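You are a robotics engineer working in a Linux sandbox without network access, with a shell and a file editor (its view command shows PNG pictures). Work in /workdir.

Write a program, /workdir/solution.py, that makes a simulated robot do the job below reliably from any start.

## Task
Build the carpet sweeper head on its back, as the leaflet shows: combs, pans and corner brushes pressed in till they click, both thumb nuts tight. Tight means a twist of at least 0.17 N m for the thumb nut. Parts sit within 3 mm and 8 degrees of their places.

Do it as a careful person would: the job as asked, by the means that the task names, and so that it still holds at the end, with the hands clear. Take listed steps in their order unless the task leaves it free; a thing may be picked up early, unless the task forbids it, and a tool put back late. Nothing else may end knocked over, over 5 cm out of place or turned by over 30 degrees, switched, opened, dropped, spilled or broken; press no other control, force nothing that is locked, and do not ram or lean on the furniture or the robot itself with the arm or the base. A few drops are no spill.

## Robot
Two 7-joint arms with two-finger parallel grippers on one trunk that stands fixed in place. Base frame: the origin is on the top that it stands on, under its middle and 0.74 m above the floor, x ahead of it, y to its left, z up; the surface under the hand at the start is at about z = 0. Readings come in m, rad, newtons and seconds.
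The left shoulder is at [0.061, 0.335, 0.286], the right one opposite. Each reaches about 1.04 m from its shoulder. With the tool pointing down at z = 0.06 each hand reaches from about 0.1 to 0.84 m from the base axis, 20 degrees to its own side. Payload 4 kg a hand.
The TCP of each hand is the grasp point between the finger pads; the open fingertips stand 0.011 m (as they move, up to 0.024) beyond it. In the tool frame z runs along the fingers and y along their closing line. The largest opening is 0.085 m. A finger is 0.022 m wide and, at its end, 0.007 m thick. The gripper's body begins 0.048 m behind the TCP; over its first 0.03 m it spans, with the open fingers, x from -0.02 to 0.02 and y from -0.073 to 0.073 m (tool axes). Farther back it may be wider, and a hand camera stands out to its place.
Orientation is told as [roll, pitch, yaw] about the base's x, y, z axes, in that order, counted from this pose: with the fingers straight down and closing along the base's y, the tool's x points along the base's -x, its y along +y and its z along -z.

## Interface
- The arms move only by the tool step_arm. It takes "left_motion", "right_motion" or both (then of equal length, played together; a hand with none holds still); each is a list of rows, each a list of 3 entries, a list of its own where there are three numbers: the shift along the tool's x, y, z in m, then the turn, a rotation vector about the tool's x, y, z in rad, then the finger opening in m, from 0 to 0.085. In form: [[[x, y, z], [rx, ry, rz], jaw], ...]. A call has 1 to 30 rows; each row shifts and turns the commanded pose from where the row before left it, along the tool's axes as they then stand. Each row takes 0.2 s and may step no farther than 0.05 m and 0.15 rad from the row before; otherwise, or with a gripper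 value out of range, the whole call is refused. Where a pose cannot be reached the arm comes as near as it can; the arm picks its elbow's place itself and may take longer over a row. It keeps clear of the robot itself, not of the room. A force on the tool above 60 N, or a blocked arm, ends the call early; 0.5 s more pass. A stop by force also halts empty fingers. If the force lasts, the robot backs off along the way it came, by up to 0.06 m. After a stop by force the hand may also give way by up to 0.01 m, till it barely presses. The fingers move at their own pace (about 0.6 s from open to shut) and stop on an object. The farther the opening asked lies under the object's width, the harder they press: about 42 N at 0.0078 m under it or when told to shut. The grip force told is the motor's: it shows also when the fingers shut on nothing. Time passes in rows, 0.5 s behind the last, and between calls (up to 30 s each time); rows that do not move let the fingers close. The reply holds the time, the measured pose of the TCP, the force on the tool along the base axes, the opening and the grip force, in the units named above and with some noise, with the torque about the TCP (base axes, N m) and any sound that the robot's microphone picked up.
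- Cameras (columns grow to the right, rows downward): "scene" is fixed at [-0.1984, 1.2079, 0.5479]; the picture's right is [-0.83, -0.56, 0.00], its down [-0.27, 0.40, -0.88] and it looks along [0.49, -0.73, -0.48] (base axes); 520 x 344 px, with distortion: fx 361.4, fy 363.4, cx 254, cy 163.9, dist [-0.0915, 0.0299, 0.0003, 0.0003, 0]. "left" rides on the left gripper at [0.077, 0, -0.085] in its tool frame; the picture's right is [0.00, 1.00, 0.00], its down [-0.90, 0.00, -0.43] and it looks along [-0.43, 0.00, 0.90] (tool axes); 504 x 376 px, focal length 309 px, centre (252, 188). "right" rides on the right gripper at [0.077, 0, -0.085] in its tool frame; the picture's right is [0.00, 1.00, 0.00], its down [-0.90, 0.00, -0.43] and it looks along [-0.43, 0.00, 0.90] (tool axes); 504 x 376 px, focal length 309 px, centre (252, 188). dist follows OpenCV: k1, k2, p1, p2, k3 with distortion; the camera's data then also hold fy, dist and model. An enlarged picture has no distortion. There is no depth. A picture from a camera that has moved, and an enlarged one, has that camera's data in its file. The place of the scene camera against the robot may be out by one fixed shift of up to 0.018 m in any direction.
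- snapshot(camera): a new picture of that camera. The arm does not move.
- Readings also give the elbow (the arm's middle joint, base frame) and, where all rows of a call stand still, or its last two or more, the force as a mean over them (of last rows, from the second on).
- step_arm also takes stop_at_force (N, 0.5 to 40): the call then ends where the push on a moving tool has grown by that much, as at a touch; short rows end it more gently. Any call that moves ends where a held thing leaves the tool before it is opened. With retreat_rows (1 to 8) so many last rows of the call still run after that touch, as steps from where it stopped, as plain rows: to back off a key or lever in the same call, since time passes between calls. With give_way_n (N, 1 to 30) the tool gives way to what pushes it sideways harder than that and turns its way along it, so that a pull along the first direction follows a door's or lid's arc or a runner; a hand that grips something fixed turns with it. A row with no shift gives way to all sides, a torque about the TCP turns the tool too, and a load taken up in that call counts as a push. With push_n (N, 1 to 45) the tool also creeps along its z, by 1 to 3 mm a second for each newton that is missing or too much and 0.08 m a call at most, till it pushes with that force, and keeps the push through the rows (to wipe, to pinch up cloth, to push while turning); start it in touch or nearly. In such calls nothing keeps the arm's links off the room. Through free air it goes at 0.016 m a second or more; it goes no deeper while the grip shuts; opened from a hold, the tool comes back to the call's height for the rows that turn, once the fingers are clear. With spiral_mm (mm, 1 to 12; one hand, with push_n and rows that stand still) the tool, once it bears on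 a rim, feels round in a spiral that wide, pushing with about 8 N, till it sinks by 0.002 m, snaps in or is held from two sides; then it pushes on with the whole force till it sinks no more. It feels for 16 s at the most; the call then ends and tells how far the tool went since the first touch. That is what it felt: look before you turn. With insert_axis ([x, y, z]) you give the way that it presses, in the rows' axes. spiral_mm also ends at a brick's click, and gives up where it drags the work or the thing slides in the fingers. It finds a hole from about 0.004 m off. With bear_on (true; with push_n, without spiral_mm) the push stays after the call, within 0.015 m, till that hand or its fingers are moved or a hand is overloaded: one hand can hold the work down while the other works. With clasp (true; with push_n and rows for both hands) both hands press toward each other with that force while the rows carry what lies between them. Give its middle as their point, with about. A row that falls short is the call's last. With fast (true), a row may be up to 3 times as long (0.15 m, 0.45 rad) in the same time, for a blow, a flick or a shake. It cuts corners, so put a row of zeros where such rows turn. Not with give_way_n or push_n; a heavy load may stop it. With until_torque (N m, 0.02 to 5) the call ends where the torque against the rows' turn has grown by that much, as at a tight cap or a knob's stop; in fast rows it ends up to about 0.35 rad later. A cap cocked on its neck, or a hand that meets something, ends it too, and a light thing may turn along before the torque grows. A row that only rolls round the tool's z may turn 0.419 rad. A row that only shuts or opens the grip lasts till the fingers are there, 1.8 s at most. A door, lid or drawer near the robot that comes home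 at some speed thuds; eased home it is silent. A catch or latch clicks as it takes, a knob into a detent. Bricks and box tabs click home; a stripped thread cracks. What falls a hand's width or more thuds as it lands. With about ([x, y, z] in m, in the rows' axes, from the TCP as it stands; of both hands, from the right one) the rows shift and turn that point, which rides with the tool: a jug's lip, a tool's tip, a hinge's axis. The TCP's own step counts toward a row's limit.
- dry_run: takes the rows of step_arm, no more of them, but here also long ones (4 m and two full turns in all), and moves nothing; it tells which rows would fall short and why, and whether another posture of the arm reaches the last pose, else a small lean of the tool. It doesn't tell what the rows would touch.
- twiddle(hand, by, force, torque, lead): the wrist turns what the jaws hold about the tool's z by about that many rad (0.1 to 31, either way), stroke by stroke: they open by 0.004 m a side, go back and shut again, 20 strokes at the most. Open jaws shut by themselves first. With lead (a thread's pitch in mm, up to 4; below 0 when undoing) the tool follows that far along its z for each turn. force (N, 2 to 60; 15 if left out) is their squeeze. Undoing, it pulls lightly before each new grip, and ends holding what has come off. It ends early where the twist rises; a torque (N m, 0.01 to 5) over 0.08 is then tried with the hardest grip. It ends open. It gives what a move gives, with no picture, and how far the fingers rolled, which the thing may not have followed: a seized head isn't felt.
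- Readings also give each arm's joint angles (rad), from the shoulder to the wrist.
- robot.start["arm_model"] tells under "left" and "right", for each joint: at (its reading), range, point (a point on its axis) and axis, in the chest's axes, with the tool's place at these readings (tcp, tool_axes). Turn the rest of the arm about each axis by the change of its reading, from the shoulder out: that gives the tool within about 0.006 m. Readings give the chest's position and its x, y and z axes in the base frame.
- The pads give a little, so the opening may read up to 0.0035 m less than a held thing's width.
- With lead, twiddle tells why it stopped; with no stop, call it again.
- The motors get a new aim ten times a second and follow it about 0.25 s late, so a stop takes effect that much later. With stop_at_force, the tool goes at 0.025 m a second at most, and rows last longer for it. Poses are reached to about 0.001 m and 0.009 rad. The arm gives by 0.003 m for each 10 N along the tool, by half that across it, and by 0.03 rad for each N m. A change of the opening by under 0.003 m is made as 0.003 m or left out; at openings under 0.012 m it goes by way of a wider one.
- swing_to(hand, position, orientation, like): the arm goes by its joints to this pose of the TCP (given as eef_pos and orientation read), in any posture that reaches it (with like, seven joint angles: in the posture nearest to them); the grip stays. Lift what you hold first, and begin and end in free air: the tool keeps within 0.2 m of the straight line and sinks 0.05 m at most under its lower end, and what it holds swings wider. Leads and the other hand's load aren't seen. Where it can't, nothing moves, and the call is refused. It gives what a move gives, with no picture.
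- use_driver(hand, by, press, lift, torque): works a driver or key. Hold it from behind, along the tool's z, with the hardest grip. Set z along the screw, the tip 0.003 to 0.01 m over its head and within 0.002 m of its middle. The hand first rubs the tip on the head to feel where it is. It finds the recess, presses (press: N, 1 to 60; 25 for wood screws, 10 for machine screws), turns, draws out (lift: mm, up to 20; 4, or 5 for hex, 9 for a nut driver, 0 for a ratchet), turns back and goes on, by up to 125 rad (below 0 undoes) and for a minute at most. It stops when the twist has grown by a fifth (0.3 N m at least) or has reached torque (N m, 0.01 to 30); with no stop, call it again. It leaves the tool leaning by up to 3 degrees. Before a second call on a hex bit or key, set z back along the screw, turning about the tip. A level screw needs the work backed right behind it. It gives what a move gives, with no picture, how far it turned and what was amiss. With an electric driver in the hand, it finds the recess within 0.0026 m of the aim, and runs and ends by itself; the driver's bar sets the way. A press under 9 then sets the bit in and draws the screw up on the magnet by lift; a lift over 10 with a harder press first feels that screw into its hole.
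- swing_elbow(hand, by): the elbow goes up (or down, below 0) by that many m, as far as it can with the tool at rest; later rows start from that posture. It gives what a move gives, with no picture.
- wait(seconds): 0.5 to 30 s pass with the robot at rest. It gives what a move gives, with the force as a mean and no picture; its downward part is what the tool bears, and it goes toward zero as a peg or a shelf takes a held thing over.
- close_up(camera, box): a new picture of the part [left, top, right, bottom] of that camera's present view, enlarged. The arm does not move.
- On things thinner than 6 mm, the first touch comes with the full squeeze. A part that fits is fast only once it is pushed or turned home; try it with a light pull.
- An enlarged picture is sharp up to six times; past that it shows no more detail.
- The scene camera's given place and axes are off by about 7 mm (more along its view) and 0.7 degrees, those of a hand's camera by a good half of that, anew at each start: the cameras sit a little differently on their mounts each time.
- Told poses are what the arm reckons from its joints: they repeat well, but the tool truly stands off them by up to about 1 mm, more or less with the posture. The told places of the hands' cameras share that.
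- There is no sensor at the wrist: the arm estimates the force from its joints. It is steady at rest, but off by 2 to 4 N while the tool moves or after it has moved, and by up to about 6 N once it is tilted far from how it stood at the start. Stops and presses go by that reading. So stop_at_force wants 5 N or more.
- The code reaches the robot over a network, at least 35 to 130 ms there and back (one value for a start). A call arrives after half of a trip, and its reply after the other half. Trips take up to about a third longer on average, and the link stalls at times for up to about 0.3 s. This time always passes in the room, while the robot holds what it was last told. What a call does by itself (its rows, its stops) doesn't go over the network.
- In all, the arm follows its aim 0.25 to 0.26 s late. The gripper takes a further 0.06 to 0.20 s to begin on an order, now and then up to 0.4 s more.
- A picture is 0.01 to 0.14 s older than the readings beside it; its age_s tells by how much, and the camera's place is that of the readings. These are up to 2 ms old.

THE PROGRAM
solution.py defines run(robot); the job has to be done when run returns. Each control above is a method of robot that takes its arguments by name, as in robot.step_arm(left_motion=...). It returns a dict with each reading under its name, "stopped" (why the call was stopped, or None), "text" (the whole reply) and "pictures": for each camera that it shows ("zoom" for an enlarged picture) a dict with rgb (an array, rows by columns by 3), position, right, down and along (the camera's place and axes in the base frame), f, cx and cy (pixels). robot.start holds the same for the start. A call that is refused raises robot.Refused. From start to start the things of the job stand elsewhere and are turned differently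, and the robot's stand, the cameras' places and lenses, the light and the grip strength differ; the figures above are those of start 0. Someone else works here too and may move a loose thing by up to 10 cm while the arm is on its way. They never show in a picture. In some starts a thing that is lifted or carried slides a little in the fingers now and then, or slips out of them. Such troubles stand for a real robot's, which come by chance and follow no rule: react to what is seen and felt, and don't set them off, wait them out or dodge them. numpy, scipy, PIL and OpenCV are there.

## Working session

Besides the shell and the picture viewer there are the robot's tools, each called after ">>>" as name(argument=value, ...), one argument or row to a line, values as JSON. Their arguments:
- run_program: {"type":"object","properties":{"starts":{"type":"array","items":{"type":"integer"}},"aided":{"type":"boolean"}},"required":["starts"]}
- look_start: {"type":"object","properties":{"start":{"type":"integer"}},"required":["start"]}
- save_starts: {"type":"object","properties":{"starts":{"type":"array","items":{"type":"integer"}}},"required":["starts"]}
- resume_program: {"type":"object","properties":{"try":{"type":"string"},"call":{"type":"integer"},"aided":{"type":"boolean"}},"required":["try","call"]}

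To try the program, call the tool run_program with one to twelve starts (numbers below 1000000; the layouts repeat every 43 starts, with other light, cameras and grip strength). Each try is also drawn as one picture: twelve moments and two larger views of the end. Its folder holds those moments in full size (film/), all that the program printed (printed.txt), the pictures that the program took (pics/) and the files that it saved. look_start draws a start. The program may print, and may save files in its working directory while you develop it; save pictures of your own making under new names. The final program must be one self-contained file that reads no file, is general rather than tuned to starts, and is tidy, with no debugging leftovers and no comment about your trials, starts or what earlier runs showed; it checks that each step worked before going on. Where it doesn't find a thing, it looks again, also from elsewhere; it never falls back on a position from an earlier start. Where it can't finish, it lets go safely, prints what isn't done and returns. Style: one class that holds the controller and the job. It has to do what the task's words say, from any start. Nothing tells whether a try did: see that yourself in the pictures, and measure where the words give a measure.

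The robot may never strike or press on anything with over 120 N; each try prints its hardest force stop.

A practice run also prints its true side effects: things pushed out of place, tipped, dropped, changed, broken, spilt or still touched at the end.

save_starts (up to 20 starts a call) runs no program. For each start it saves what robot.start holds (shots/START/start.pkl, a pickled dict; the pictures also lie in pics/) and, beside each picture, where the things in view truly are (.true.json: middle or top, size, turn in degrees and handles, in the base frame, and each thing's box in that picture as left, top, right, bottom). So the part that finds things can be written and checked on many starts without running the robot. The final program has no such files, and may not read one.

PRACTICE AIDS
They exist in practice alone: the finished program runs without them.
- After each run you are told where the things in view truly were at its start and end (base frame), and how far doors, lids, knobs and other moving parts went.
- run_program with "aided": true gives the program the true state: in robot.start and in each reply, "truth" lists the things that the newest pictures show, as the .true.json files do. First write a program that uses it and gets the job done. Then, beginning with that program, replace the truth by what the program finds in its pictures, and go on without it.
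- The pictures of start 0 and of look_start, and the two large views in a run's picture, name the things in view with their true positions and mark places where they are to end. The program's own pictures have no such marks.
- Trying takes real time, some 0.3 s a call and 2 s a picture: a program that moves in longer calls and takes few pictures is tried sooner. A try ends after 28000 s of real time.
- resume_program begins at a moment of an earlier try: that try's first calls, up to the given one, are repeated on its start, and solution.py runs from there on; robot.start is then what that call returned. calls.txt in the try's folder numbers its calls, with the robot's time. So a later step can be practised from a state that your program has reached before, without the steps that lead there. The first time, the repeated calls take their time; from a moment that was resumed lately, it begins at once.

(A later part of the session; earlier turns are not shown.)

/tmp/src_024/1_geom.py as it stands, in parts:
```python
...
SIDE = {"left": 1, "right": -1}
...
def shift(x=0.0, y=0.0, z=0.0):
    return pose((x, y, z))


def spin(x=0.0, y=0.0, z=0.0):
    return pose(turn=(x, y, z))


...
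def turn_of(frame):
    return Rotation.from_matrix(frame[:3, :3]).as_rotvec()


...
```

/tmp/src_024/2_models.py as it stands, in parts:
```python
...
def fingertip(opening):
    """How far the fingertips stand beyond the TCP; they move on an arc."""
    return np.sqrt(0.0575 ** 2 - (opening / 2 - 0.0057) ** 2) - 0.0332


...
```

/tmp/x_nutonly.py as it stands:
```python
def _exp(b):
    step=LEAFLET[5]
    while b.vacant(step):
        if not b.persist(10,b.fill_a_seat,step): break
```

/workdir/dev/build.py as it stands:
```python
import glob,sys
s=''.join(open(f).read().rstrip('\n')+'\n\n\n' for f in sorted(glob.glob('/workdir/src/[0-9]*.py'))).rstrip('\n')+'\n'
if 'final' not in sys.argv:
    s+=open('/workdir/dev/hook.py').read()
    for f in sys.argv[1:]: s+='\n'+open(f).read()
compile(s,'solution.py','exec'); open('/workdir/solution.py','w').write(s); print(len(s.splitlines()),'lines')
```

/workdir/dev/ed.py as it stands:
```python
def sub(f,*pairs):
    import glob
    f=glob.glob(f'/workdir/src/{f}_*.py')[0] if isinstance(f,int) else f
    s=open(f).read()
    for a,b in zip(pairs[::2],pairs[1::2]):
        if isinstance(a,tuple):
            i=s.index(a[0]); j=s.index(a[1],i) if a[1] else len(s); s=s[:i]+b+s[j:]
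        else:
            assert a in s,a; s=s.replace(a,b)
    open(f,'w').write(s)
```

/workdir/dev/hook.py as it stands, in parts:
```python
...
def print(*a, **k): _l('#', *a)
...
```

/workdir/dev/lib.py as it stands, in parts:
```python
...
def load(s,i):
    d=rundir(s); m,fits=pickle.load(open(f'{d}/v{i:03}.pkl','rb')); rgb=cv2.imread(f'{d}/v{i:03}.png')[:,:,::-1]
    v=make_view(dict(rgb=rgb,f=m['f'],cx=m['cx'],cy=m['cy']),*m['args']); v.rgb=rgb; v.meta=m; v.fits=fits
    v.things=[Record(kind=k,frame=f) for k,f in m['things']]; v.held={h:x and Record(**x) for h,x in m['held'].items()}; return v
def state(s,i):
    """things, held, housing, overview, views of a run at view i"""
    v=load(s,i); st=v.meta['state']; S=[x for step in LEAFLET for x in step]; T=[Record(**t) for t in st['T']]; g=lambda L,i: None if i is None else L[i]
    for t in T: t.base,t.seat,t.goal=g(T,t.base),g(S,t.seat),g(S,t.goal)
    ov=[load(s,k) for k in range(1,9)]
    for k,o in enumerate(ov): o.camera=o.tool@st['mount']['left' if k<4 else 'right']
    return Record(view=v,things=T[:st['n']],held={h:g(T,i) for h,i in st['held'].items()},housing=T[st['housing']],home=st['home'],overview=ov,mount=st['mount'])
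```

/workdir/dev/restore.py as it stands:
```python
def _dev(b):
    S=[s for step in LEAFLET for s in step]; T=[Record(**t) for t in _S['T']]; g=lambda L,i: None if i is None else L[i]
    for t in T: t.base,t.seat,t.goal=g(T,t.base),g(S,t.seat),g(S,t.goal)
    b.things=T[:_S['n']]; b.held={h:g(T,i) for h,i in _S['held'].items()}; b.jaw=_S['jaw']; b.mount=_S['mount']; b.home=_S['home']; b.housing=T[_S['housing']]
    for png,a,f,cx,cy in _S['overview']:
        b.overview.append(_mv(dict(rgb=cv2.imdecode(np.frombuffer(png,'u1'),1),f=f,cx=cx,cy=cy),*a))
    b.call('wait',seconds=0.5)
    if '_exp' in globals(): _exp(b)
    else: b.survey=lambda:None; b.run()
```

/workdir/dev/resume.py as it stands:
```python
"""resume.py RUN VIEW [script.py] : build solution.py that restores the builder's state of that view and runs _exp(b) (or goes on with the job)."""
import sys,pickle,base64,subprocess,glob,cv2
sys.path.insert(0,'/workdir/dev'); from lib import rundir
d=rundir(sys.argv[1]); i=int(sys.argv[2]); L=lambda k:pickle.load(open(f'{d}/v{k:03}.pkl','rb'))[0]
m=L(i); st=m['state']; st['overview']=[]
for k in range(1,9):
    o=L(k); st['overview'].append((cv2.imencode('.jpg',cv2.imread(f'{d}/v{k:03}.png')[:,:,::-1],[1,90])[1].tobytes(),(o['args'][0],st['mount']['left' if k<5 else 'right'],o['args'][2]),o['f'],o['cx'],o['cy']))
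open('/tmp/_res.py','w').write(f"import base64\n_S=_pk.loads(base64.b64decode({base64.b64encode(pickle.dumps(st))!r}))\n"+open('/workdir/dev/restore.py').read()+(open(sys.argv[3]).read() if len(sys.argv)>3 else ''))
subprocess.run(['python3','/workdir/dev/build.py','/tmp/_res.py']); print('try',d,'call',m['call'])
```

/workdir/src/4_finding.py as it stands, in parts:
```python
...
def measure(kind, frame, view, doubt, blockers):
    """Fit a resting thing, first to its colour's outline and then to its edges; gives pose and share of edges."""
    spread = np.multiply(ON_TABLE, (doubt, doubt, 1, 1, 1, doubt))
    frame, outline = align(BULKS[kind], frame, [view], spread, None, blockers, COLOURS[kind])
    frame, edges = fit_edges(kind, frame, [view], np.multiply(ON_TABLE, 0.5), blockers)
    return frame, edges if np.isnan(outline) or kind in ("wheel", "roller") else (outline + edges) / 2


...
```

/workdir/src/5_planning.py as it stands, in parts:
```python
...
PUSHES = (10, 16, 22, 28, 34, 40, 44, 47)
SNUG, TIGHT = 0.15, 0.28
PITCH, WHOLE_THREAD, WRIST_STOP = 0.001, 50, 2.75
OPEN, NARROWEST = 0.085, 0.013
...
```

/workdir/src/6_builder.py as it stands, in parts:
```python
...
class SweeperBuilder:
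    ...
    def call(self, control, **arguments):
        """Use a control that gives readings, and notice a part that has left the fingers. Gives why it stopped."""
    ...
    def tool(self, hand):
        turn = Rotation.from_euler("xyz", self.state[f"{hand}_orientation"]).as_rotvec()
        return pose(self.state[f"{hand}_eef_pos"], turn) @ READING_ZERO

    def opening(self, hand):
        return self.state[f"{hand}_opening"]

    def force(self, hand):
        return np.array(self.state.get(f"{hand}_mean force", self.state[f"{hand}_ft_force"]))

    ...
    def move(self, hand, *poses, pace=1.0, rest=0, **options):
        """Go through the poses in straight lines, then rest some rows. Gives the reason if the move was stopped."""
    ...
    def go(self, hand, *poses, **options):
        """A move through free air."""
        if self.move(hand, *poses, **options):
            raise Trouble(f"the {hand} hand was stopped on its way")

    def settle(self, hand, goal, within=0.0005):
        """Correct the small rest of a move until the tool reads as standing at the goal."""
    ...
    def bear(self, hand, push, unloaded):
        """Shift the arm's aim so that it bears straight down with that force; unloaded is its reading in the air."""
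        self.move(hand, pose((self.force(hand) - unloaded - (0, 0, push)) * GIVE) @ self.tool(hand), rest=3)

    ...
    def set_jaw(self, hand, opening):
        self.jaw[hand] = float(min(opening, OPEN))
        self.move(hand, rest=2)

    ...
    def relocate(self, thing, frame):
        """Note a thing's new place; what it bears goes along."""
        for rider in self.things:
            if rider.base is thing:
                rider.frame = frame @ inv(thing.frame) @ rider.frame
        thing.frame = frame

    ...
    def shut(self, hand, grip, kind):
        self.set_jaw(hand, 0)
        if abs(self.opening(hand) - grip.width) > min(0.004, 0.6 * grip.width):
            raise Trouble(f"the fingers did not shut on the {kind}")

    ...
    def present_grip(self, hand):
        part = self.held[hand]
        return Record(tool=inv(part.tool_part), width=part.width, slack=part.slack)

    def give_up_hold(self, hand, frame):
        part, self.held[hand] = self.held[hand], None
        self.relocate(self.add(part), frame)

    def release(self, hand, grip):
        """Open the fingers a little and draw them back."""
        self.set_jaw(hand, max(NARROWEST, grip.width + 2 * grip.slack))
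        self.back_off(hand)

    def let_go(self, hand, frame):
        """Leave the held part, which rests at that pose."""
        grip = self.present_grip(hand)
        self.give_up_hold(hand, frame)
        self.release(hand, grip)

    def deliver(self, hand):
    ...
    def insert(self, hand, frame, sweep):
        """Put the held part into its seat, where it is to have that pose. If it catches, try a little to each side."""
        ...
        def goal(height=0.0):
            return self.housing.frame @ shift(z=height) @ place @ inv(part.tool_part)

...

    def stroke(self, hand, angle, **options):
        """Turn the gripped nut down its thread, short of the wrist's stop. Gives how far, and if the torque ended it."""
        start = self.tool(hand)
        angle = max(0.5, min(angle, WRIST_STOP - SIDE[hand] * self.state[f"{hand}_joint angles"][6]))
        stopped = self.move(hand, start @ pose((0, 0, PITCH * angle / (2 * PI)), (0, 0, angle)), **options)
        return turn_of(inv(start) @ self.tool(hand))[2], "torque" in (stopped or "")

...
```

```bash
cd /workdir; for d in runs/019_* runs/024_*; do grep -h "shut/set_jaw" $d/log.txt | grep -o " g[0-9]*" | sort | uniq -c | sort -rn | head -1 | awk '{printf "%s ", $2}'; done; echo; grep "n[0-9]* \[" runs/030_start16/log.txt | awk '{print $7,$8,$9}' | tr '\n' ' ' | cut -c1-700; python3 - <<'EOF'
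import sys; sys.path.insert(0,'dev')
from ed import sub
sub(6,
('    def stroke(self, hand, angle, **options):','        self.release(hand, grip)\n        if not tight:'),
'''    def stroke(self, hand, angle):
        """Turn the gripped nut, short of the wrist's stop and under a push that keeps the housing from turning along.

        Gives how far it went, and whether the torque ended it.
        """
        start, unloaded = self.tool(hand), self.force(hand)
        angle = max(0.5, min(angle, WRIST_STOP - SIDE[hand] * self.state[f"{hand}_joint angles"][6]))
        self.bear(hand, 12, unloaded)
        stopped = self.move(hand, self.tool(hand) @ spin(z=angle), pace=0.6, push_n=12, until_torque=TIGHT)
        self.bear(hand, 1, unloaded)
        return turn_of(inv(start) @ self.tool(hand))[2], "torque" in (stopped or "")

    def tighten(self, hand, sweep):
        """Run the held nut down its stud until it bears the torque twice in a row. The fingertips keep off the guard."""
        nut, grip, ready = self.held[hand], self.present_grip(hand), self.tool(hand)
        ready[:3, 3] = *(ready @ nut.tool_part)[:2, 3], nut.goal.place[2, 3] + fingertip(grip.width) + 0.004
        self.relocate(self.housing, shift(*(ready - self.housing.frame @ nut.goal.place)[:2, 3]) @ self.housing.frame)
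        self.give_up_hold(hand, self.housing.frame @ nut.goal.place)
        nut.lost, tight = True, False
        turned, snug = self.stroke(hand, sweep)
        while turned < WHOLE_THREAD and not tight:
            self.set_jaw(hand, grip.width + 2 * grip.slack)
            self.go(hand, ready, rest=1)
            self.settle(hand, ready, 0.001)
            self.shut(hand, grip, "nut")
            angle, resisted = self.stroke(hand, sweep)
            turned, snug, tight = turned + max(angle, 0.2), resisted, snug and resisted
''')
sub(5,'SNUG, TIGHT = 0.15, 0.28\nPITCH, WHOLE_THREAD, WRIST_STOP = 0.001, 50, 2.75','TIGHT, WHOLE_THREAD, WRIST_STOP = 0.33, 50, 2.75')
sub(4,'''    return frame, edges if np.isnan(outline) or kind in ("wheel", "roller") else (outline + edges) / 2''',
'''    weight = {"wheel": 0, "roller": 0, "housing": 0.3}.get(kind, 0.5)
    return frame, edges if np.isnan(outline) else weight * outline + (1 - weight) * edges''')
EOF
rm -rf runs/028_* runs/030_*; python3 dev/resume.py 024_start17 98 /tmp/x_nutonly.py
```

```text
g g g g g g g g g g g g 
186.4 -706.1 420. 46.7 80.2] F 46.7 80.2] F 46.7 80.1] F 46.6 79.5] F 46.6 78.8] F 46.6 78.3] F 46.6 77.8] F 46.7 76.7] F 46.7 76.4] F 46.7 76.3] F 46.6 76.2] F 46.6 76.3] F 46.4 76.3] F 46.3 76.2] F 46.1 76.2] F 45.8 76.2] F 45.6 76.2] F 45.4 76.2] F 44.9 76.3] F 44.7 76.4] F 44.4 76.3] F 44.3 76.7] F 44. 76.7] F 43.7 76.4] F 43.5 76.3] F 43.2 76.4] F 42.8 76.4] F 42.5 76.2] F 42. 76.2] F 41.4 76.4] F 41. 76.5] F 40.7 76.3] F 40.7 76.3] F 41.9 76.4] F 47. 110.6] F 
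2090 lines
try /workdir/runs/024_start17 call 532
```

```bash
cd /workdir; for d in runs/019_* runs/024_*; do grep -h "o2[345]\.[0-9] g[1-9]" $d/log.txt | grep -o " g[1-9][0-9]*" | sort | uniq -c | sort -rn | head -1 | awk '{printf "%s ", $2}'; done; echo
```

```text
g42 g52 g56 g57 g43 g45 g41 g36 g59 g50 g56 g48 g38 g56 g63 g50 g60 
```

>>> resume_program(
  try="runs/024_start17",
  call=532,
  aided=true,
)

```text
start 17: the program ran to its end; ended at 1471 s after 245 calls; force stops 0; side effects: none; picture: runs/031_start17/film.png
truly, at the start (base frame, m): sweeper housing middle [0.274, 0.267, 0.03], turned -98.0 degrees; brush roller middle [0.283, 0.547, 0.028], turned -94.0 degrees; wheel guard middle [0.38, 0.008, 0.004], turned -95.0 degrees; brush roller middle [0.355, 0.543, 0.028], turned -94.0 degrees; wheel guard middle [0.407, -0.075, 0.004], turned -88.0 degrees; sweeper wheel middle [0.249, 0.002, 0.03], turned -91.0 degrees; sweeper wheel middle [0.248, -0.049, 0.03], turned -91.0 degrees; sweeper wheel middle [0.247, -0.101, 0.03], turned -91.0 degrees; sweeper wheel middle [0.245, -0.153, 0.03], turned -91.0 degrees; brush comb middle [0.462, 0.338, 0.019], turned -95.0 degrees; dust pan middle [0.528, 0.619, 0.02], turned -156.0 degrees; thumb nut middle [0.396, 0.072, 0.005], turned 131.0 degrees; brush comb middle [0.461, 0.151, 0.019], turned -85.0 degrees; dust pan middle [0.128, 0.574, 0.02], turned -48.0 degrees; thumb nut middle [0.364, -0.148, 0.005], turned 167.0 degrees; corner brush middle [0.315, 0.068, 0.01], turned -133.0 degrees
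truly, at the end (base frame, m): sweeper housing middle [0.293, 0.266, 0.03], turned -98.0 degrees; brush roller middle [0.315, 0.264, 0.04], turned 82.0 degrees; wheel guard middle [0.306, 0.366, 0.048], turned -98.0 degrees; brush roller middle [0.271, 0.27, 0.04], turned 82.0 degrees; wheel guard middle [0.279, 0.168, 0.048], turned -97.0 degrees; sweeper wheel middle [0.33, 0.16, 0.04], turned -97.0 degrees; sweeper wheel middle [0.227, 0.174, 0.04], turned -98.0 degrees; sweeper wheel middle [0.255, 0.372, 0.04], turned -98.0 degrees; sweeper wheel middle [0.358, 0.358, 0.04], turned -99.0 degrees; brush comb middle [0.339, 0.259, 0.023], turned -98.0 degrees; dust pan middle [0.368, 0.255, 0.024], turned 82.0 degrees; thumb nut middle [0.278, 0.167, 0.059], turned -27.0 degrees; brush comb middle [0.246, 0.273, 0.023], turned -98.0 degrees; dust pan middle [0.218, 0.277, 0.024], turned -98.0 degrees; thumb nut middle [0.307, 0.365, 0.057], turned 7.0 degrees; corner brush middle [0.269, -0.238, 0.01], turned -46.0 degrees
 real 1288
```

```bash
cd /workdir; cut -c1-200 runs/031_start17/log.txt | grep -v "^   fit h" | awk 'NR<26 || /tighten\/stroke n|Trouble|lower|view|fit nut q/' | sed 's/; the commanded.*//'
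```

```text
c1 t850 r _dev n0 [273.8 169.3  90.4] F [-1.52, -0.51, 2.35] o23.9 g55 
c3 t854 r insert/take_aim/travel n12 [233.8 208.6 179. ] F [-0.7, -2.6, 0.2] o23.9 g56 
c4 view 1 _exp/insert/take_aim
   fit ? q0.89 [ 0.1 -0.   0.2] [-0.  -0.8  0. ]
c5 t858 r _exp/insert/take_aim n7 [275.5 168.7  91.3] F [-2.0, -0.5, 2.0] o23.9 g56 
c6 t859 r insert/take_aim/settle n2 [273.1 169.   92.8] F [-1.3, -0.5, 1.0] o23.9 g56 
c7 t860 r insert/take_aim/settle n2 [273.9 168.2  91.5] F [-1.8, -0.6, 1.0] o23.9 g56 
c8 view 2 _exp/insert/take_aim
   fit ? q0.88 [ 0.  -0.   0.1] [-0.  -0.4  0. ]
c10 t861 r _lw/lower/settle n2 [274.2 169.4  92.3] F [-1.9, -1.3, 1.2] o23.9 g56 
c11 t862 r _lw/lower/touch_down n3 [274.  169.4  92.9] F [-1.85, -0.96, 0.62] o23.9 g55 
c12 t864 r lower/touch_down/feel n10 [274.4 169.8  85. ] F [-3.2, -0.1, 3.5] o23.1 g56 stopped in row 7 (right hand): the force on the tool changed by as much as was asked
c13 t866 r lower/touch_down/bear n4 [274.4 169.8  85. ] F [-3.28, -0.02, 3.22] o23.1 g56 
c14 t883 r insert/_lw/lower n2 [274.1 166.   84.8] F [-1.98, -0.37, 4.84] o23.1 g56 the right tool went since the first touch: [-0.0003, -0.0035, -0.0002]
#    lower nut True [ 0.1 -3.1  5.2]
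c15 t885 r tighten/stroke/bear n4 [274.2 166.   84.8] F [-0.16, -2.42, 10.12] o23.1 g56 
c16 t893 r insert/tighten/stroke n27 [274.5 165.9  84. ] F [-0.2, -2.8, 12.1] o23.1 g56 
c17 t894 r tighten/stroke/bear n4 [274.6 165.9  84. ] F [0.57, 0.69, 6.6] o23.1 g56 
c18 t896 r insert/tighten/set_jaw n2 [274.5 165.9  83.9] F [-1.09, 0.3, -0.15] o30.0 g0 
c19 t900 r _exp/insert/tighten n17 [272.7 165.6  76.6] F [-2.2, -0.3, 0.1] o30.0 g0 
c20 t901 r insert/tighten/settle n2 [273.7 165.8  79.9] F [-2.6, -1.3, 1.2] o30.0 g0 
c21 t902 r tighten/shut/set_jaw n2 [273.9 165.8  80. ] F [-2.11, -1.22, 1.24] o23.1 g56 
c22 t904 r tighten/stroke/bear n4 [273.9 165.8  80. ] F [-3.67, -4.21, 10.21] o23.1 g56 
c23 t912 r insert/tighten/stroke n27 [274.6 165.9  79.1] F [-3.6, -0.8, 12.9] o23.1 g56 
c24 t913 r tighten/stroke/bear n4 [274.5 165.9  79.1] F [-1.58, 0.09, 4.86] o23.1 g55 
c29 t928 r insert/tighten/stroke n27 [275.  165.7  76.2] F [-0.4, -3.3, 12.6] o23.1 g56 
c36 t947 r insert/tighten/stroke n27 [274.3 165.6  78.4] F [-3.9, -3.0, 12.8] o23.1 g56 
c42 t964 r insert/tighten/stroke n27 [274.5 165.5  76.7] F [-3.7, -3.2, 12.3] o23.1 g56 
c48 t980 r insert/tighten/stroke n27 [276.1 166.2  76.5] F [-1.3, -3.1, 12.4] o23.1 g56 
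c55 t1001 r insert/tighten/stroke n27 [275.2 166.2  78.7] F [-2.1, -4.8, 10.8] o23.1 g56 
c61 t1019 r insert/tighten/stroke n27 [275.9 166.2  80.4] F [-1.7, -2.9, 13.2] o23.1 g56 
c69 t1040 r insert/tighten/stroke n27 [275.  166.1  79.1] F [-1.1, -4.0, 11.2] o23.1 g56 
c76 t1058 r insert/tighten/stroke n27 [275.3 166.2  79.8] F [-3.2, -5.7, 12.9] o23.1 g56 
c82 t1076 r insert/tighten/stroke n27 [273.8 165.9  80.2] F [-2.9, -2.8, 12.8] o23.1 g55 
c88 t1092 r insert/tighten/stroke n27 [272.8 165.7  76.8] F [-0.5, 0.4, 0.5] o23.1 g56 stopped in row 16 (right hand): the torque grew by the amount asked
c94 t1107 r insert/tighten/stroke n27 [273.9 166.8  80.1] F [-3.1, -1.7, 1.8] o24.4 g55 stopped in row 15 (right hand): the torque grew by the amount asked
c99 view 3 insert/tighten/confirm
   fit nut q0.98 [ 0.4 -0.1  1.1] [ 0.  -0.4  0. ]
c106 view 4 _dev/_exp/take
   fit nut q0.96 [-1.1 -1.1 -0.2] [ 0. -0. -0.]
   fit nut q0.96 [-1.1 -1.1 -0.2] [ 0. -0. -0.]
c109 view 5 _dev/_exp/take
   fit nut q0.97 [-0.6 -0.4 -0.3] [ 0. -0.  0.]
   fit nut q0.97 [-0.6 -0.5 -0.3] [ 0. -0. -0.]
c118 view 6 _exp/take/grip
   fit nut q0.89 [0.6 0.  0.3] [0.  0.1 0. ]
c123 view 7 _exp/insert/take_aim
c125 view 8 _exp/insert/take_aim
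c127 t1165 l _lw/lower/settle n2 [303.5 364.3  90.6] F [0.3, 0.1, 1.0] o23.1 g55 
c128 t1166 l _lw/lower/settle n2 [303.5 364.3  90.5] F [0.2, 0.1, 1.2] o23.1 g55 
c129 t1167 l _lw/lower/settle n2 [303.1 362.9  90.5] F [0.0, 0.3, 1.0] o23.1 g56 
c130 t1168 l _lw/lower/settle n2 [302.9 362.8  91.3] F [0.2, 0.5, 0.7] o23.1 g56 
c131 t1169 l _lw/lower/settle n2 [303.1 362.9  91. ] F [-0.6, 0.4, 0.4] o23.1 g56 
c132 t1170 l _lw/lower/settle n2 [303.3 363.4  90.4] F [0.6, 0.2, 0.9] o23.1 g56 
c133 t1171 l _lw/lower/touch_down n3 [303.4 363.5  90.3] F [0.74, 0.26, 0.84] o23.1 g55 
c134 t1173 l lower/touch_down/feel n10 [303.7 363.8  84.4] F [-0.7, 1.1, 2.0] o23.1 g56 stopped in row 6 (left hand): the force on the tool changed by as much as was asked
c135 t1174 l lower/touch_down/bear n4 [303.7 363.8  84.4] F [-0.46, -1.35, 4.68] o23.1 g56 
c136 t1191 l insert/_lw/lower n2 [306.8 364.1  84. ] F [0.07, -0.15, 6.1] o23.1 g56 the left tool went since the first touch: [0.003, 0.0002, -0.0003]
#    lower nut True [3.6 0.6 6.3]
c138 t1199 l insert/tighten/stroke n27 [306.8 363.8  83.5] F [-1.7, 3.4, 12.4] o23.1 g56 
c144 t1215 l insert/tighten/stroke n27 [306.8 363.8  78.6] F [-1.4, -2.0, 10.8] o23.1 g56 
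c150 t1232 l insert/tighten/stroke n27 [308.2 364.3  78.8] F [1.0, -1.6, 11.2] o23.1 g55 
c156 t1248 l insert/tighten/stroke n27 [307.2 366.   79.8] F [-2.3, 3.1, 11.9] o23.1 g56 
c162 t1263 l insert/tighten/stroke n27 [307.7 365.1  79.3] F [-0.9, 0.4, 11.3] o23.1 g56 
c168 t1279 l insert/tighten/stroke n27 [307.8 363.7  79.4] F [-0.7, -4.3, 13.9] o23.1 g56 
c174 t1294 l insert/tighten/stroke n27 [306.6 365.4  79.7] F [-1.9, 0.5, 10.8] o23.1 g56 
c180 t1311 l insert/tighten/stroke n27 [306.6 365.5  79.4] F [-1.6, 0.6, 13.1] o23.1 g56 
c186 t1329 l insert/tighten/stroke n27 [307.7 364.1  79.4] F [-2.3, -1.9, 13.0] o23.1 g56 
c192 t1346 l insert/tighten/stroke n27 [307.3 365.6  79.9] F [-3.5, 1.7, 11.0] o23.1 g56 
c198 t1362 l insert/tighten/stroke n27 [307.2 364.5  79.6] F [-1.2, -3.1, 13.1] o23.1 g55 
c204 t1382 l insert/tighten/stroke n27 [306.5 365.7  79.5] F [-1.4, 3.7, 11.5] o23.1 g56 
c210 t1397 l insert/tighten/stroke n27 [306.7 365.3  79.2] F [0.0, -0.7, 11.5] o23.1 g56 
c216 t1413 l insert/tighten/stroke n27 [308.2 364.4  79.2] F [-1.4, -4.6, 14.9] o23.1 g56 
c222 t1430 l insert/tighten/stroke n27 [307.  366.9  80.3] F [-3.0, 1.3, 9.7] o23.1 g55 
c228 t1446 l insert/tighten/stroke n27 [307.  366.   79.4] F [-0.4, 3.8, 12.3] o23.1 g56 
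c234 t1458 l insert/tighten/stroke n27 [305.6 365.   80.1] F [-0.4, 0.2, 0.5] o23.1 g56 stopped in row 3 (left hand): the torque grew by the amount asked
c240 t1465 l insert/tighten/stroke n27 [307.6 365.6  79. ] F [-1.1, 1.1, 0.6] o23.1 g56 stopped in row 3 (left hand): the torque grew by the amount asked
c245 view 9 insert/tighten/confirm
   fit nut q0.77 [-0.  -0.   1.4] [ 0.  -0.8  0. ]
```

```bash
cd /workdir; cut -c1-130 runs/031_start17/log.txt | grep -v "^   fit h" | sed -n '26,102p' | sed 's/; the commanded.*//; s/tighten\///; s/insert\///'; grep -n "twiddle\|rolled" runs/024_start17/log.txt | cut -c1-200
```

```text
c25 t915 r set_jaw n2 [274.6 165.9  79.1] F [-2.51, 1.33, 0.91] o30.0 g0 
c26 t919 r _exp/tighten n18 [273.  166.6  77. ] F [-1.7, -2.5, 1.1] o30.0 g0 
c27 t920 r shut/set_jaw n2 [273.  166.5  76.8] F [-1.63, -2.4, 1.1] o22.9 g56 
c28 t922 r stroke/bear n4 [273.  166.5  76.8] F [-3.31, -5.39, 10.01] o22.9 g56 
c29 t928 r stroke n27 [275.  165.7  76.2] F [-0.4, -3.3, 12.6] o23.1 g56 
c30 t929 r stroke/bear n4 [275.  165.7  76.2] F [0.75, -0.76, 6.07] o22.9 g56 
c31 t931 r set_jaw n2 [274.9 165.7  76.1] F [-1.28, -0.39, 0.81] o29.6 g0 
c32 t935 r _exp/tighten n18 [271.9 167.6  77.5] F [-0.9, -0.9, 2.3] o29.6 g0 
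c33 t936 r settle n2 [273.5 165.7  79. ] F [-2.3, -0.9, 1.6] o29.6 g0 
c34 t937 r shut/set_jaw n2 [273.6 165.8  78.9] F [-2.26, -0.73, 1.66] o23.1 g56 
c35 t939 r stroke/bear n4 [273.6 165.8  78.9] F [-3.61, -2.99, 8.88] o23.1 g56 
c36 t947 r stroke n27 [274.3 165.6  78.4] F [-3.9, -3.0, 12.8] o23.1 g56 
c37 t949 r stroke/bear n4 [274.3 165.6  78.4] F [-2.08, -0.94, 5.61] o23.1 g56 
c38 t950 r set_jaw n2 [274.3 165.7  78.4] F [-2.76, -0.63, 0.17] o30.0 g0 
c39 t954 r _exp/tighten n18 [274.  165.8  77.6] F [-2.3, -0.5, 1.0] o30.0 g0 
c40 t956 r shut/set_jaw n2 [273.9 165.7  77.5] F [-2.22, -0.79, 1.1] o23.1 g56 
c41 t957 r stroke/bear n4 [273.9 165.7  77.5] F [-3.96, -3.75, 10.18] o23.1 g55 
c42 t964 r stroke n27 [274.5 165.5  76.7] F [-3.7, -3.2, 12.3] o23.1 g56 
c43 t966 r stroke/bear n4 [274.5 165.4  76.7] F [-1.53, -0.3, 3.96] o23.1 g56 
c44 t967 r set_jaw n2 [273.5 165.1  75.7] F [-1.63, -1.29, 3.98] o30.0 g0 
c45 t971 r _exp/tighten n18 [273.5 167.   78.5] F [-3.2, -0.8, -0.7] o30.0 g0 
c46 t973 r shut/set_jaw n2 [273.3 167.   77.6] F [-3.32, -1.15, 0.49] o22.9 g56 
c47 t974 r stroke/bear n4 [273.3 167.   77.6] F [-4.57, -3.36, 7.72] o23.1 g56 
c48 t980 r stroke n27 [276.1 166.2  76.5] F [-1.3, -3.1, 12.4] o23.1 g56 
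c49 t982 r stroke/bear n4 [276.2 166.2  76.5] F [0.45, 1.45, 4.02] o23.1 g56 
c50 t983 r set_jaw n2 [276.1 166.2  76.5] F [-1.74, 1.63, 0.43] o30.0 g0 
c51 t988 r _exp/tighten n18 [271.6 166.4  78.2] F [-3.8, -0.1, 0.6] o30.0 g0 
c52 t989 r settle n2 [274.6 166.   79.4] F [-4.4, -0.2, 0.2] o30.0 g0 
c53 t990 r shut/set_jaw n2 [274.5 166.3  79.6] F [-4.59, 0.23, 0.23] o23.1 g56 
c54 t992 r stroke/bear n4 [274.6 166.3  79.6] F [-6.3, -2.34, 9.06] o23.1 g55 
c55 t1001 r stroke n27 [275.2 166.2  78.7] F [-2.1, -4.8, 10.8] o23.1 g56 
c56 t1002 r stroke/bear n4 [275.1 166.1  78.7] F [-0.74, -0.7, 3.62] o23.1 g55 
c57 t1004 r set_jaw n2 [274.2 165.6  75.7] F [-1.04, -0.57, 1.53] o30.0 g0 
c58 t1008 r _exp/tighten n17 [273.9 167.   81.3] F [-4.1, -1.3, 0.1] o30.0 g0 
c59 t1009 r shut/set_jaw n2 [273.8 166.9  81.2] F [-4.12, -1.35, 0.12] o23.1 g56 
c60 t1010 r stroke/bear n4 [273.8 166.9  81.2] F [-5.76, -4.02, 8.87] o23.1 g55 
c61 t1019 r stroke n27 [275.9 166.2  80.4] F [-1.7, -2.9, 13.2] o23.1 g56 
c62 t1020 r stroke/bear n4 [275.9 166.2  80.4] F [0.41, -0.55, 4.53] o23.1 g56 
c63 t1022 r set_jaw n2 [275.9 166.1  80.4] F [-1.72, -0.36, 1.15] o30.0 g0 
c64 t1027 r _exp/tighten n18 [271.8 165.7  77.2] F [-2.7, 0.1, 0.0] o30.0 g0 
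c65 t1029 r settle n2 [274.  167.5  81.2] F [-2.8, -0.1, -1.0] o30.0 g0 
c66 t1030 r settle n2 [274.3 166.1  79.6] F [-2.5, 0.4, 1.6] o30.0 g0 
c67 t1031 r shut/set_jaw n2 [274.4 166.3  79.8] F [-2.49, 0.59, 1.65] o23.1 g56 
c68 t1033 r stroke/bear n4 [274.4 166.3  79.8] F [-3.82, -1.57, 8.98] o23.1 g56 
c69 t1040 r stroke n27 [275.  166.1  79.1] F [-1.1, -4.0, 11.2] o23.1 g56 
c70 t1042 r stroke/bear n4 [274.9 166.1  79.1] F [0.66, -0.06, 5.41] o23.1 g56 
c71 t1043 r set_jaw n2 [274.  165.8  77.1] F [0.52, -0.66, 3.12] o30.0 g0 
c72 t1047 r _exp/tighten n18 [274.2 165.3  80.2] F [-1.3, -0.2, 0.4] o30.0 g0 
c73 t1048 r settle n2 [273.7 166.3  80.7] F [-0.5, -0.8, 0.2] o30.0 g0 
c74 t1050 r shut/set_jaw n2 [273.8 166.5  80.7] F [-0.33, -0.79, 0.17] o23.1 g56 
c75 t1051 r stroke/bear n4 [273.8 166.5  80.7] F [-2.1, -3.67, 9.11] o23.1 g56 
c76 t1058 r stroke n27 [275.3 166.2  79.8] F [-3.2, -5.7, 12.9] o23.1 g56 
c77 t1060 r stroke/bear n4 [274.3 166.1  80. ] F [-0.18, -2.19, 3.91] o23.1 g56 
c78 t1061 r set_jaw n2 [273.5 165.6  78.8] F [-2.01, -1.72, 2.65] o30.0 g0 
c79 t1065 r _exp/tighten n18 [273.3 166.   81. ] F [-1.9, 1.6, 2.6] o30.0 g0 
c80 t1066 r shut/set_jaw n2 [273.3 166.1  81.1] F [-2.08, 1.49, 2.69] o23.1 g56 
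c81 t1068 r stroke/bear n4 [273.3 166.1  81. ] F [-3.79, -1.15, 11.79] o23.1 g56 
c82 t1076 r stroke n27 [273.8 165.9  80.2] F [-2.9, -2.8, 12.8] o23.1 g55 
c83 t1078 r stroke/bear n4 [273.8 165.9  80.2] F [-1.67, -0.63, 5.79] o23.1 g56 
c84 t1079 r set_jaw n2 [273.8 165.9  80.2] F [-2.52, -0.53, 0.77] o30.0 g0 
c85 t1084 r _exp/tighten n18 [273.1 165.8  77.3] F [-2.1, -1.5, 1.3] o30.0 g0 
c86 t1085 r shut/set_jaw n2 [273.4 165.7  77.2] F [-1.3, -1.71, 0.99] o23.1 g56 
c87 t1086 r stroke/bear n4 [273.4 165.7  77.2] F [-2.91, -4.81, 9.98] o23.1 g56 
c88 t1092 r stroke n27 [272.8 165.7  76.8] F [-0.5, 0.4, 0.5] o23.1 g56 stopped in row 16 (right hand): the torque 
c89 t1094 r stroke/bear n4 [272.8 165.7  76.8] F [-1.49, 0.61, 0.33] o23.1 g56 
c90 t1095 r set_jaw n2 [273.1 165.8  75.9] F [-1.68, 0.46, 0.67] o30.0 g0 
c91 t1098 r _exp/tighten n11 [273.9 166.5  80.4] F [-0.5, -1.0, 1.5] o30.0 g0 
c92 t1099 r shut/set_jaw n2 [273.8 166.4  80.3] F [-0.85, -1.41, 1.62] o24.4 g55 
c93 t1101 r stroke/bear n4 [274.  166.5  80.3] F [-2.05, -3.61, 10.28] o24.4 g56 
c94 t1107 r stroke n27 [273.9 166.8  80.1] F [-3.1, -1.7, 1.8] o24.4 g55 stopped in row 15 (right hand): the torque
c95 t1108 r stroke/bear n4 [274.  166.8  80.1] F [-2.62, -1.29, 1.96] o24.4 g56 
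c96 t1109 r release/set_jaw n2 [274.  166.8  80. ] F [-2.55, -1.23, 1.84] o30.0 g0 
c97 t1111 r release/back_off n5 [274.6 165.5 124.8] F [-3.7, -0.5, 0.8] o30.0 g0 
c98 t1112 r confirm/back_off n3 [275.6 164.8 184.7] F [-1.0, -0.9, 0.8] o85.3 g0 
c99 view 3 confirm
   fit nut q0.98 [ 0.4 -0.1  1.1] [ 0.  -0.4  0. ]
c101 t1121 r take/park/travel n30 [ 404.  -592.   408.4] F [-0.7, -1.3, 1.2] o85.3 g0 
773:c546 t929 r insert/tighten n0 [270.9 174.9  84.9] F [-2.14, -0.92, 0.27] o34.9 g0 fingers rolled: 11.362 | strokes: 4
776:c549 t952 r insert/tighten n0 [273.5 177.   91.4] F [-2.38, 1.12, -0.77] o0.0 g45 fingers rolled: 0.0 | strokes: 0 | stopped: the grip shut on nothing
822:c585 t1108 r finish_nut/tighten n0 [269.1 170.4  85.2] F [-2.43, -0.34, 2.17] o35.3 g0 fingers rolled: 14.678 | strokes: 6
825:c588 t1147 r finish_nut/tighten n0 [270.7 170.1  89.3] F [-3.97, 0.2, -0.4] o0.0 g45 fingers rolled: 1.815 | strokes: 2 | stopped: the grip shut on nothing
868:c621 t1252 r finish_nut/tighten n0 [272.9 171.5  87.2] F [-2.68, 1.19, 2.7] o0.0 g46 fingers rolled: 2.094 | strokes: 2 | stopped: the grip shut on nothing
913:c656 t1362 r finish_nut/tighten n0 [275.2 164.1  80.3] F [-2.0, -0.61, 0.21] o37.2 g0 fingers rolled: 4.555 | strokes: 4 | stopped: the twist at the wrist rose to the torque asked for
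971:c697 t1503 l insert/tighten n0 [303.3 363.1  81.3] F [0.31, -0.07, 1.67] o35.3 g0 fingers rolled: 10.105 | strokes: 7
974:c700 t1572 l insert/tighten n0 [304.2 364.5  79.8] F [0.54, -0.61, 0.54] o35.3 g0 fingers rolled: 12.217 | strokes: 5
977:c703 t1650 l insert/tighten n0 [303.9 364.8  78.2] F [-0.56, 0.14, 0.99] o35.7 g0 fingers rolled: 11.729 | strokes: 6 | stopped: the twist at the wrist rose to the torque asked for
```

```bash
cd /workdir; cat dev/tru.py; python3 - <<'EOF'
import sys,glob,pickle
for d in sorted(glob.glob('/workdir/runs/024_start*'))+sorted(glob.glob('/workdir/runs/019_start*'))+['/workdir/runs/031_start17']:
    fs=sorted(glob.glob(d+'/v*.pkl')); seen={}
    for f in fs[-12:]:
        m=pickle.load(open(f,'rb'))[0]
        for t in m['truth'] or []:
            if 'nut' in t['name'] and t['centre'][2]>.04: seen[round(t['centre'][1],1)]=(t['centre'][2],t.get('foot_top_z'),t.get('tilt'))
    print(d.split('/')[-1],list(seen.values()))
EOF
```

```text
import sys,pickle
# tru.py RUN name views
for a in sys.argv[3:]:
  r=a.split('-')
  for i in range(int(r[0]),int(r[-1])+1):
    m,_=pickle.load(open(f'/workdir/runs/{sys.argv[1]}/v{i:03}.pkl','rb'))
    print(i,m['who'][:24],*[f"{t['name'][-6:]}{[round(x*1e3) for x in t['centre']]}y{t['yaw']:.0f}t{t.get('tilt')}" for t in m['truth'] if any(n in t['name'] for n in sys.argv[2].split(','))])
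024_start12 [(0.057, [0.052, 0.063], 0), (0.057, [0.052, 0.063], 0)]
024_start14 [(0.057, [0.052, 0.063], 0), (0.057, [0.052, 0.063], 0)]
024_start15 [(0.057, [0.052, 0.063], 0), (0.057, [0.052, 0.063], 0)]
024_start16 [(0.057, [0.052, 0.063], 180), (0.057, [0.052, 0.063], 0), (0.157, [0.151, 0.162], 179)]
024_start17 [(0.057, [0.052, 0.063], 0), (0.057, [0.052, 0.063], 0)]
024_start18 [(0.057, [0.052, 0.063], 0), (0.057, [0.052, 0.062], 0), (0.057, [0.052, 0.062], 0)]
024_start19 [(0.057, [0.052, 0.063], 0)]
024_start20 []
024_start22 [(0.057, [0.052, 0.063], 0), (0.057, [0.052, 0.063], 0)]
024_start4 [(0.057, [0.052, 0.063], 0), (0.057, [0.052, 0.063], 0)]
024_start5 [(0.057, [0.052, 0.063], 0)]
024_start7 [(0.057, [0.052, 0.063], 0), (0.057, [0.052, 0.063], 0)]
019_start0 [(0.057, [0.052, 0.063], 0), (0.057, [0.052, 0.063], 0)]
019_start10 [(0.058, [0.052, 0.063], 0), (0.057, [0.052, 0.063], 0)]
019_start11 [(0.057, [0.052, 0.063], 0), (0.057, [0.052, 0.063], 0), (0.057, [0.052, 0.063], 0), (0.057, [0.052, 0.063], 0)]
019_start13 [(0.057, [0.052, 0.063], 0), (0.058, [0.052, 0.063], 0)]
019_start2 [(0.057, [0.052, 0.063], 0), (0.057, [0.052, 0.063], 0)]
019_start21 [(0.058, [0.052, 0.063], 0), (0.058, [0.052, 0.063], 0)]
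031_start17 [(0.059, [0.053, 0.064], 0), (0.057, [0.052, 0.063], 0)]
```

```bash
cd /workdir; cat > /tmp/x_t.py <<'EOF'
def _dev(b):
    h='right'; b.call('wait',seconds=.5); b.jaw[h]=0.0; ready=b.tool(h); b.set_jaw(h,0.032)
    def tq(): return b.state[h+'_torque']
    def J(): return np.round(b.state[h+'_joint angles'],2)
    b.go(h,shift(z=.03)@ready,rest=1); up=b.tool(h); print('J',J())
    for k in range(9):
        b.move(h,b.tool(h)@spin(z=.26),pace=.6); print('STEP',k,tq(),J(),np.round((b.tool(h)-up)[:3,3]*1e3,1),np.round(b.tool(h)[:2,2],3))
    for lim in (.33,.33,.25,.25,.2,.2):
        b.go(h,up,rest=1); b.set_jaw(h,.032); t0=tq(); s=b.move(h,b.tool(h)@spin(z=2.36),pace=.6,until_torque=lim); print('FREE',lim,(s or '')[:20],t0,tq(),J())
    b.go(h,up,rest=1); b.go(h,ready,rest=1)
    for k in range(7):
        b.set_jaw(h,.032); b.go(h,ready,rest=1); b.settle(h,ready,.0005); b.set_jaw(h,0); o=b.opening(h); t0=tq(); r=b.stroke(h,2.36)
        print('ON',r,o,b.opening(h),t0,tq(),J(),[(t['centre'][2],t['yaw']) for t in (b.robot.truth or []) if 'nut' in t['name']])
EOF
python3 dev/build.py /tmp/x_t.py
```

```text
2088 lines
```

>>> resume_program(
  try="runs/031_start17",
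  call=624,
  aided=true,
)

```text
start 17: the program ran to its end; ended at 1298 s after 88 calls; force stops 0; side effects: sweeper nut0 is still touched; picture: runs/032_start17/film.png
truly, at the start (base frame, m): sweeper housing middle [0.274, 0.267, 0.03], turned -98.0 degrees; brush roller middle [0.283, 0.547, 0.028], turned -94.0 degrees; wheel guard middle [0.38, 0.008, 0.004], turned -95.0 degrees; brush roller middle [0.355, 0.543, 0.028], turned -94.0 degrees; wheel guard middle [0.407, -0.075, 0.004], turned -88.0 degrees; sweeper wheel middle [0.249, 0.002, 0.03], turned -91.0 degrees; sweeper wheel middle [0.248, -0.049, 0.03], turned -91.0 degrees; sweeper wheel middle [0.247, -0.101, 0.03], turned -91.0 degrees; sweeper wheel middle [0.245, -0.153, 0.03], turned -91.0 degrees; brush comb middle [0.462, 0.338, 0.019], turned -95.0 degrees; dust pan middle [0.528, 0.619, 0.02], turned -156.0 degrees; thumb nut middle [0.396, 0.072, 0.005], turned 131.0 degrees; brush comb middle [0.461, 0.151, 0.019], turned -85.0 degrees; dust pan middle [0.128, 0.574, 0.02], turned -48.0 degrees; thumb nut middle [0.364, -0.148, 0.005], turned 167.0 degrees; corner brush middle [0.315, 0.068, 0.01], turned -133.0 degrees
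truly, at the end (base frame, m): sweeper housing middle [0.297, 0.265, 0.03], turned -103.0 degrees; brush roller middle [0.319, 0.261, 0.04], turned 77.0 degrees; wheel guard middle [0.319, 0.363, 0.048], turned -102.0 degrees; brush roller middle [0.275, 0.271, 0.04], turned 77.0 degrees; wheel guard middle [0.275, 0.168, 0.048], turned -102.0 degrees; sweeper wheel middle [0.325, 0.157, 0.04], turned -102.0 degrees; sweeper wheel middle [0.224, 0.179, 0.04], turned -103.0 degrees; sweeper wheel middle [0.268, 0.374, 0.04], turned -103.0 degrees; sweeper wheel middle [0.369, 0.352, 0.04], turned -103.0 degrees; brush comb middle [0.342, 0.255, 0.023], turned -103.0 degrees; dust pan middle [0.37, 0.249, 0.024], turned 77.0 degrees; thumb nut middle [0.275, 0.168, 0.057], turned 149.0 degrees; brush comb middle [0.251, 0.276, 0.023], turned -103.0 degrees; dust pan middle [0.223, 0.282, 0.024], turned -103.0 degrees; corner brush middle [0.269, -0.238, 0.01], turned -46.0 degrees; corner brush middle [0.315, 0.068, 0.01], turned -133.0 degrees
.19, -0.14] [0.16, -0.59, -0.2] [-1.46 -1.07 -1.97  1.46 -1.02  1.29  1.21] [(0.057, 160.0)]
# ON (np.float64(0.07498055163166689), True) 0.0235 0.0231 [-0.03, -0.61, -0.23] [-0.03, -0.24, -0.13] [-1.51 -1.01 -2.1   1.45 -0.92  1.22  1.92] [(0.057, 159.0)]
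# ON (np.float64(0.25890564319249565), True) 0.0235 0.0231 [-0.12, -0.36, -0.28] [-0.2, -0.44, -0.07] [-1.49 -1.02 -2.06  1.46 -0.96  1.23  1.76] [(0.057, 149.0)]
 real 247
```

```bash
cd /workdir; grep "^# " runs/032_start17/log.txt | cut -c1-220
```

```text
# J [-1.5  -0.95 -2.09  1.43 -0.86  1.25  1.96]
# STEP 0 [0.12, -0.19, -0.03] [-1.48 -0.97 -2.05  1.44 -0.9   1.27  1.73] [ 0.5  0.  -0.9] [-0.02  0.02]
# STEP 1 [-0.09, -0.52, 0.04] [-1.47 -1.   -2.    1.44 -0.94  1.3   1.49] [ 0.1 -0.7 -0.8] [-0.02  0.02]
# STEP 2 [0.21, -0.53, 0.09] [-1.46 -1.02 -1.96  1.43 -0.97  1.34  1.25] [ 0.7  0.3 -1.4] [-0.02  0.01]
# STEP 3 [0.0, -0.51, -0.28] [-1.45 -1.04 -1.92  1.43 -1.01  1.36  1.01] [ 0.2  0.  -1. ] [-0.02  0.01]
# STEP 4 [0.03, -0.19, -0.01] [-1.44 -1.06 -1.87  1.43 -1.04  1.38  0.76] [ 0.6  0.1 -1. ] [-0.02  0.02]
# STEP 5 [0.24, -0.26, -0.08] [-1.43 -1.09 -1.84  1.43 -1.06  1.41  0.51] [ 0.3 -0.7 -1. ] [-0.01  0.02]
# STEP 6 [0.38, -0.64, -0.18] [-1.42 -1.1  -1.8   1.43 -1.09  1.44  0.27] [ 0.1 -0.2 -0.5] [-0.02  0.02]
# STEP 7 [-0.13, -0.33, 0.06] [-1.42 -1.12 -1.77  1.43 -1.12  1.46  0.02] [ 0.2 -0.7 -1. ] [-0.02  0.02]
# STEP 8 [-0.49, -0.21, -0.18] [-1.42 -1.14 -1.74  1.43 -1.14  1.49 -0.23] [ 0.5 -0.4 -0.5] [-0.02  0.01]
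# FREE 0.33  [-0.27, -0.22, -0.07] [-0.24, -0.23, -0.07] [-1.41 -1.14 -1.74  1.43 -1.15  1.49 -0.25]
# FREE 0.33  [-0.17, -0.35, 0.0] [-0.38, -0.56, 0.0] [-1.41 -1.15 -1.73  1.42 -1.14  1.5  -0.26]
# FREE 0.25  [0.15, -0.04, -0.06] [0.11, -0.21, -0.1] [-1.41 -1.15 -1.74  1.43 -1.15  1.49 -0.25]
# FREE 0.25  [-0.13, -0.39, -0.1] [-0.05, -0.36, -0.07] [-1.41 -1.14 -1.73  1.43 -1.15  1.5  -0.25]
# FREE 0.2  [-0.12, -0.38, 0.04] [-0.15, -0.4, 0.02] [-1.42 -1.15 -1.73  1.42 -1.15  1.5  -0.26]
# FREE 0.2  [0.18, -0.09, -0.15] [-0.02, -0.7, -0.09] [-1.41 -1.14 -1.73  1.43 -1.15  1.5  -0.25]
# ON (np.float64(2.366141892822303), False) 0.0244 0.0231 [-0.16, -0.47, -0.09] [0.11, -0.19, 0.0] [-1.42 -1.18 -1.78  1.46 -1.18  1.44 -0.23] [(0.058, -105.0)]
# ON (np.float64(2.360124426982001), False) 0.0231 0.0231 [0.0, -0.5, -0.19] [0.08, -0.29, 0.03] [-1.42 -1.18 -1.78  1.45 -1.17  1.44 -0.24] [(0.058, 119.0)]
# ON (np.float64(2.362177874802334), False) 0.0231 0.0231 [-0.39, -0.36, -0.08] [0.36, -0.32, -0.11] [-1.42 -1.18 -1.78  1.45 -1.18  1.44 -0.23] [(0.058, -16.0)]
# ON (np.float64(2.3611471093029976), False) 0.0231 0.0231 [-0.2, -0.62, -0.16] [0.13, -0.29, -0.08] [-1.42 -1.18 -1.78  1.45 -1.17  1.44 -0.24] [(0.057, -152.0)]
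# ON (np.float64(0.8438588238106197), True) 0.0231 0.0231 [0.05, -0.19, -0.14] [0.16, -0.59, -0.2] [-1.46 -1.07 -1.97  1.46 -1.02  1.29  1.21] [(0.057, 160.0)]
# ON (np.float64(0.07498055163166689), True) 0.0235 0.0231 [-0.03, -0.61, -0.23] [-0.03, -0.24, -0.13] [-1.51 -1.01 -2.1   1.45 -0.92  1.22  1.92] [(0.057, 159.0)]
# ON (np.float64(0.25890564319249565), True) 0.0235 0.0231 [-0.12, -0.36, -0.28] [-0.2, -0.44, -0.07] [-1.49 -1.02 -2.06  1.46 -0.96  1.23  1.76] [(0.057, 149.0)]
```

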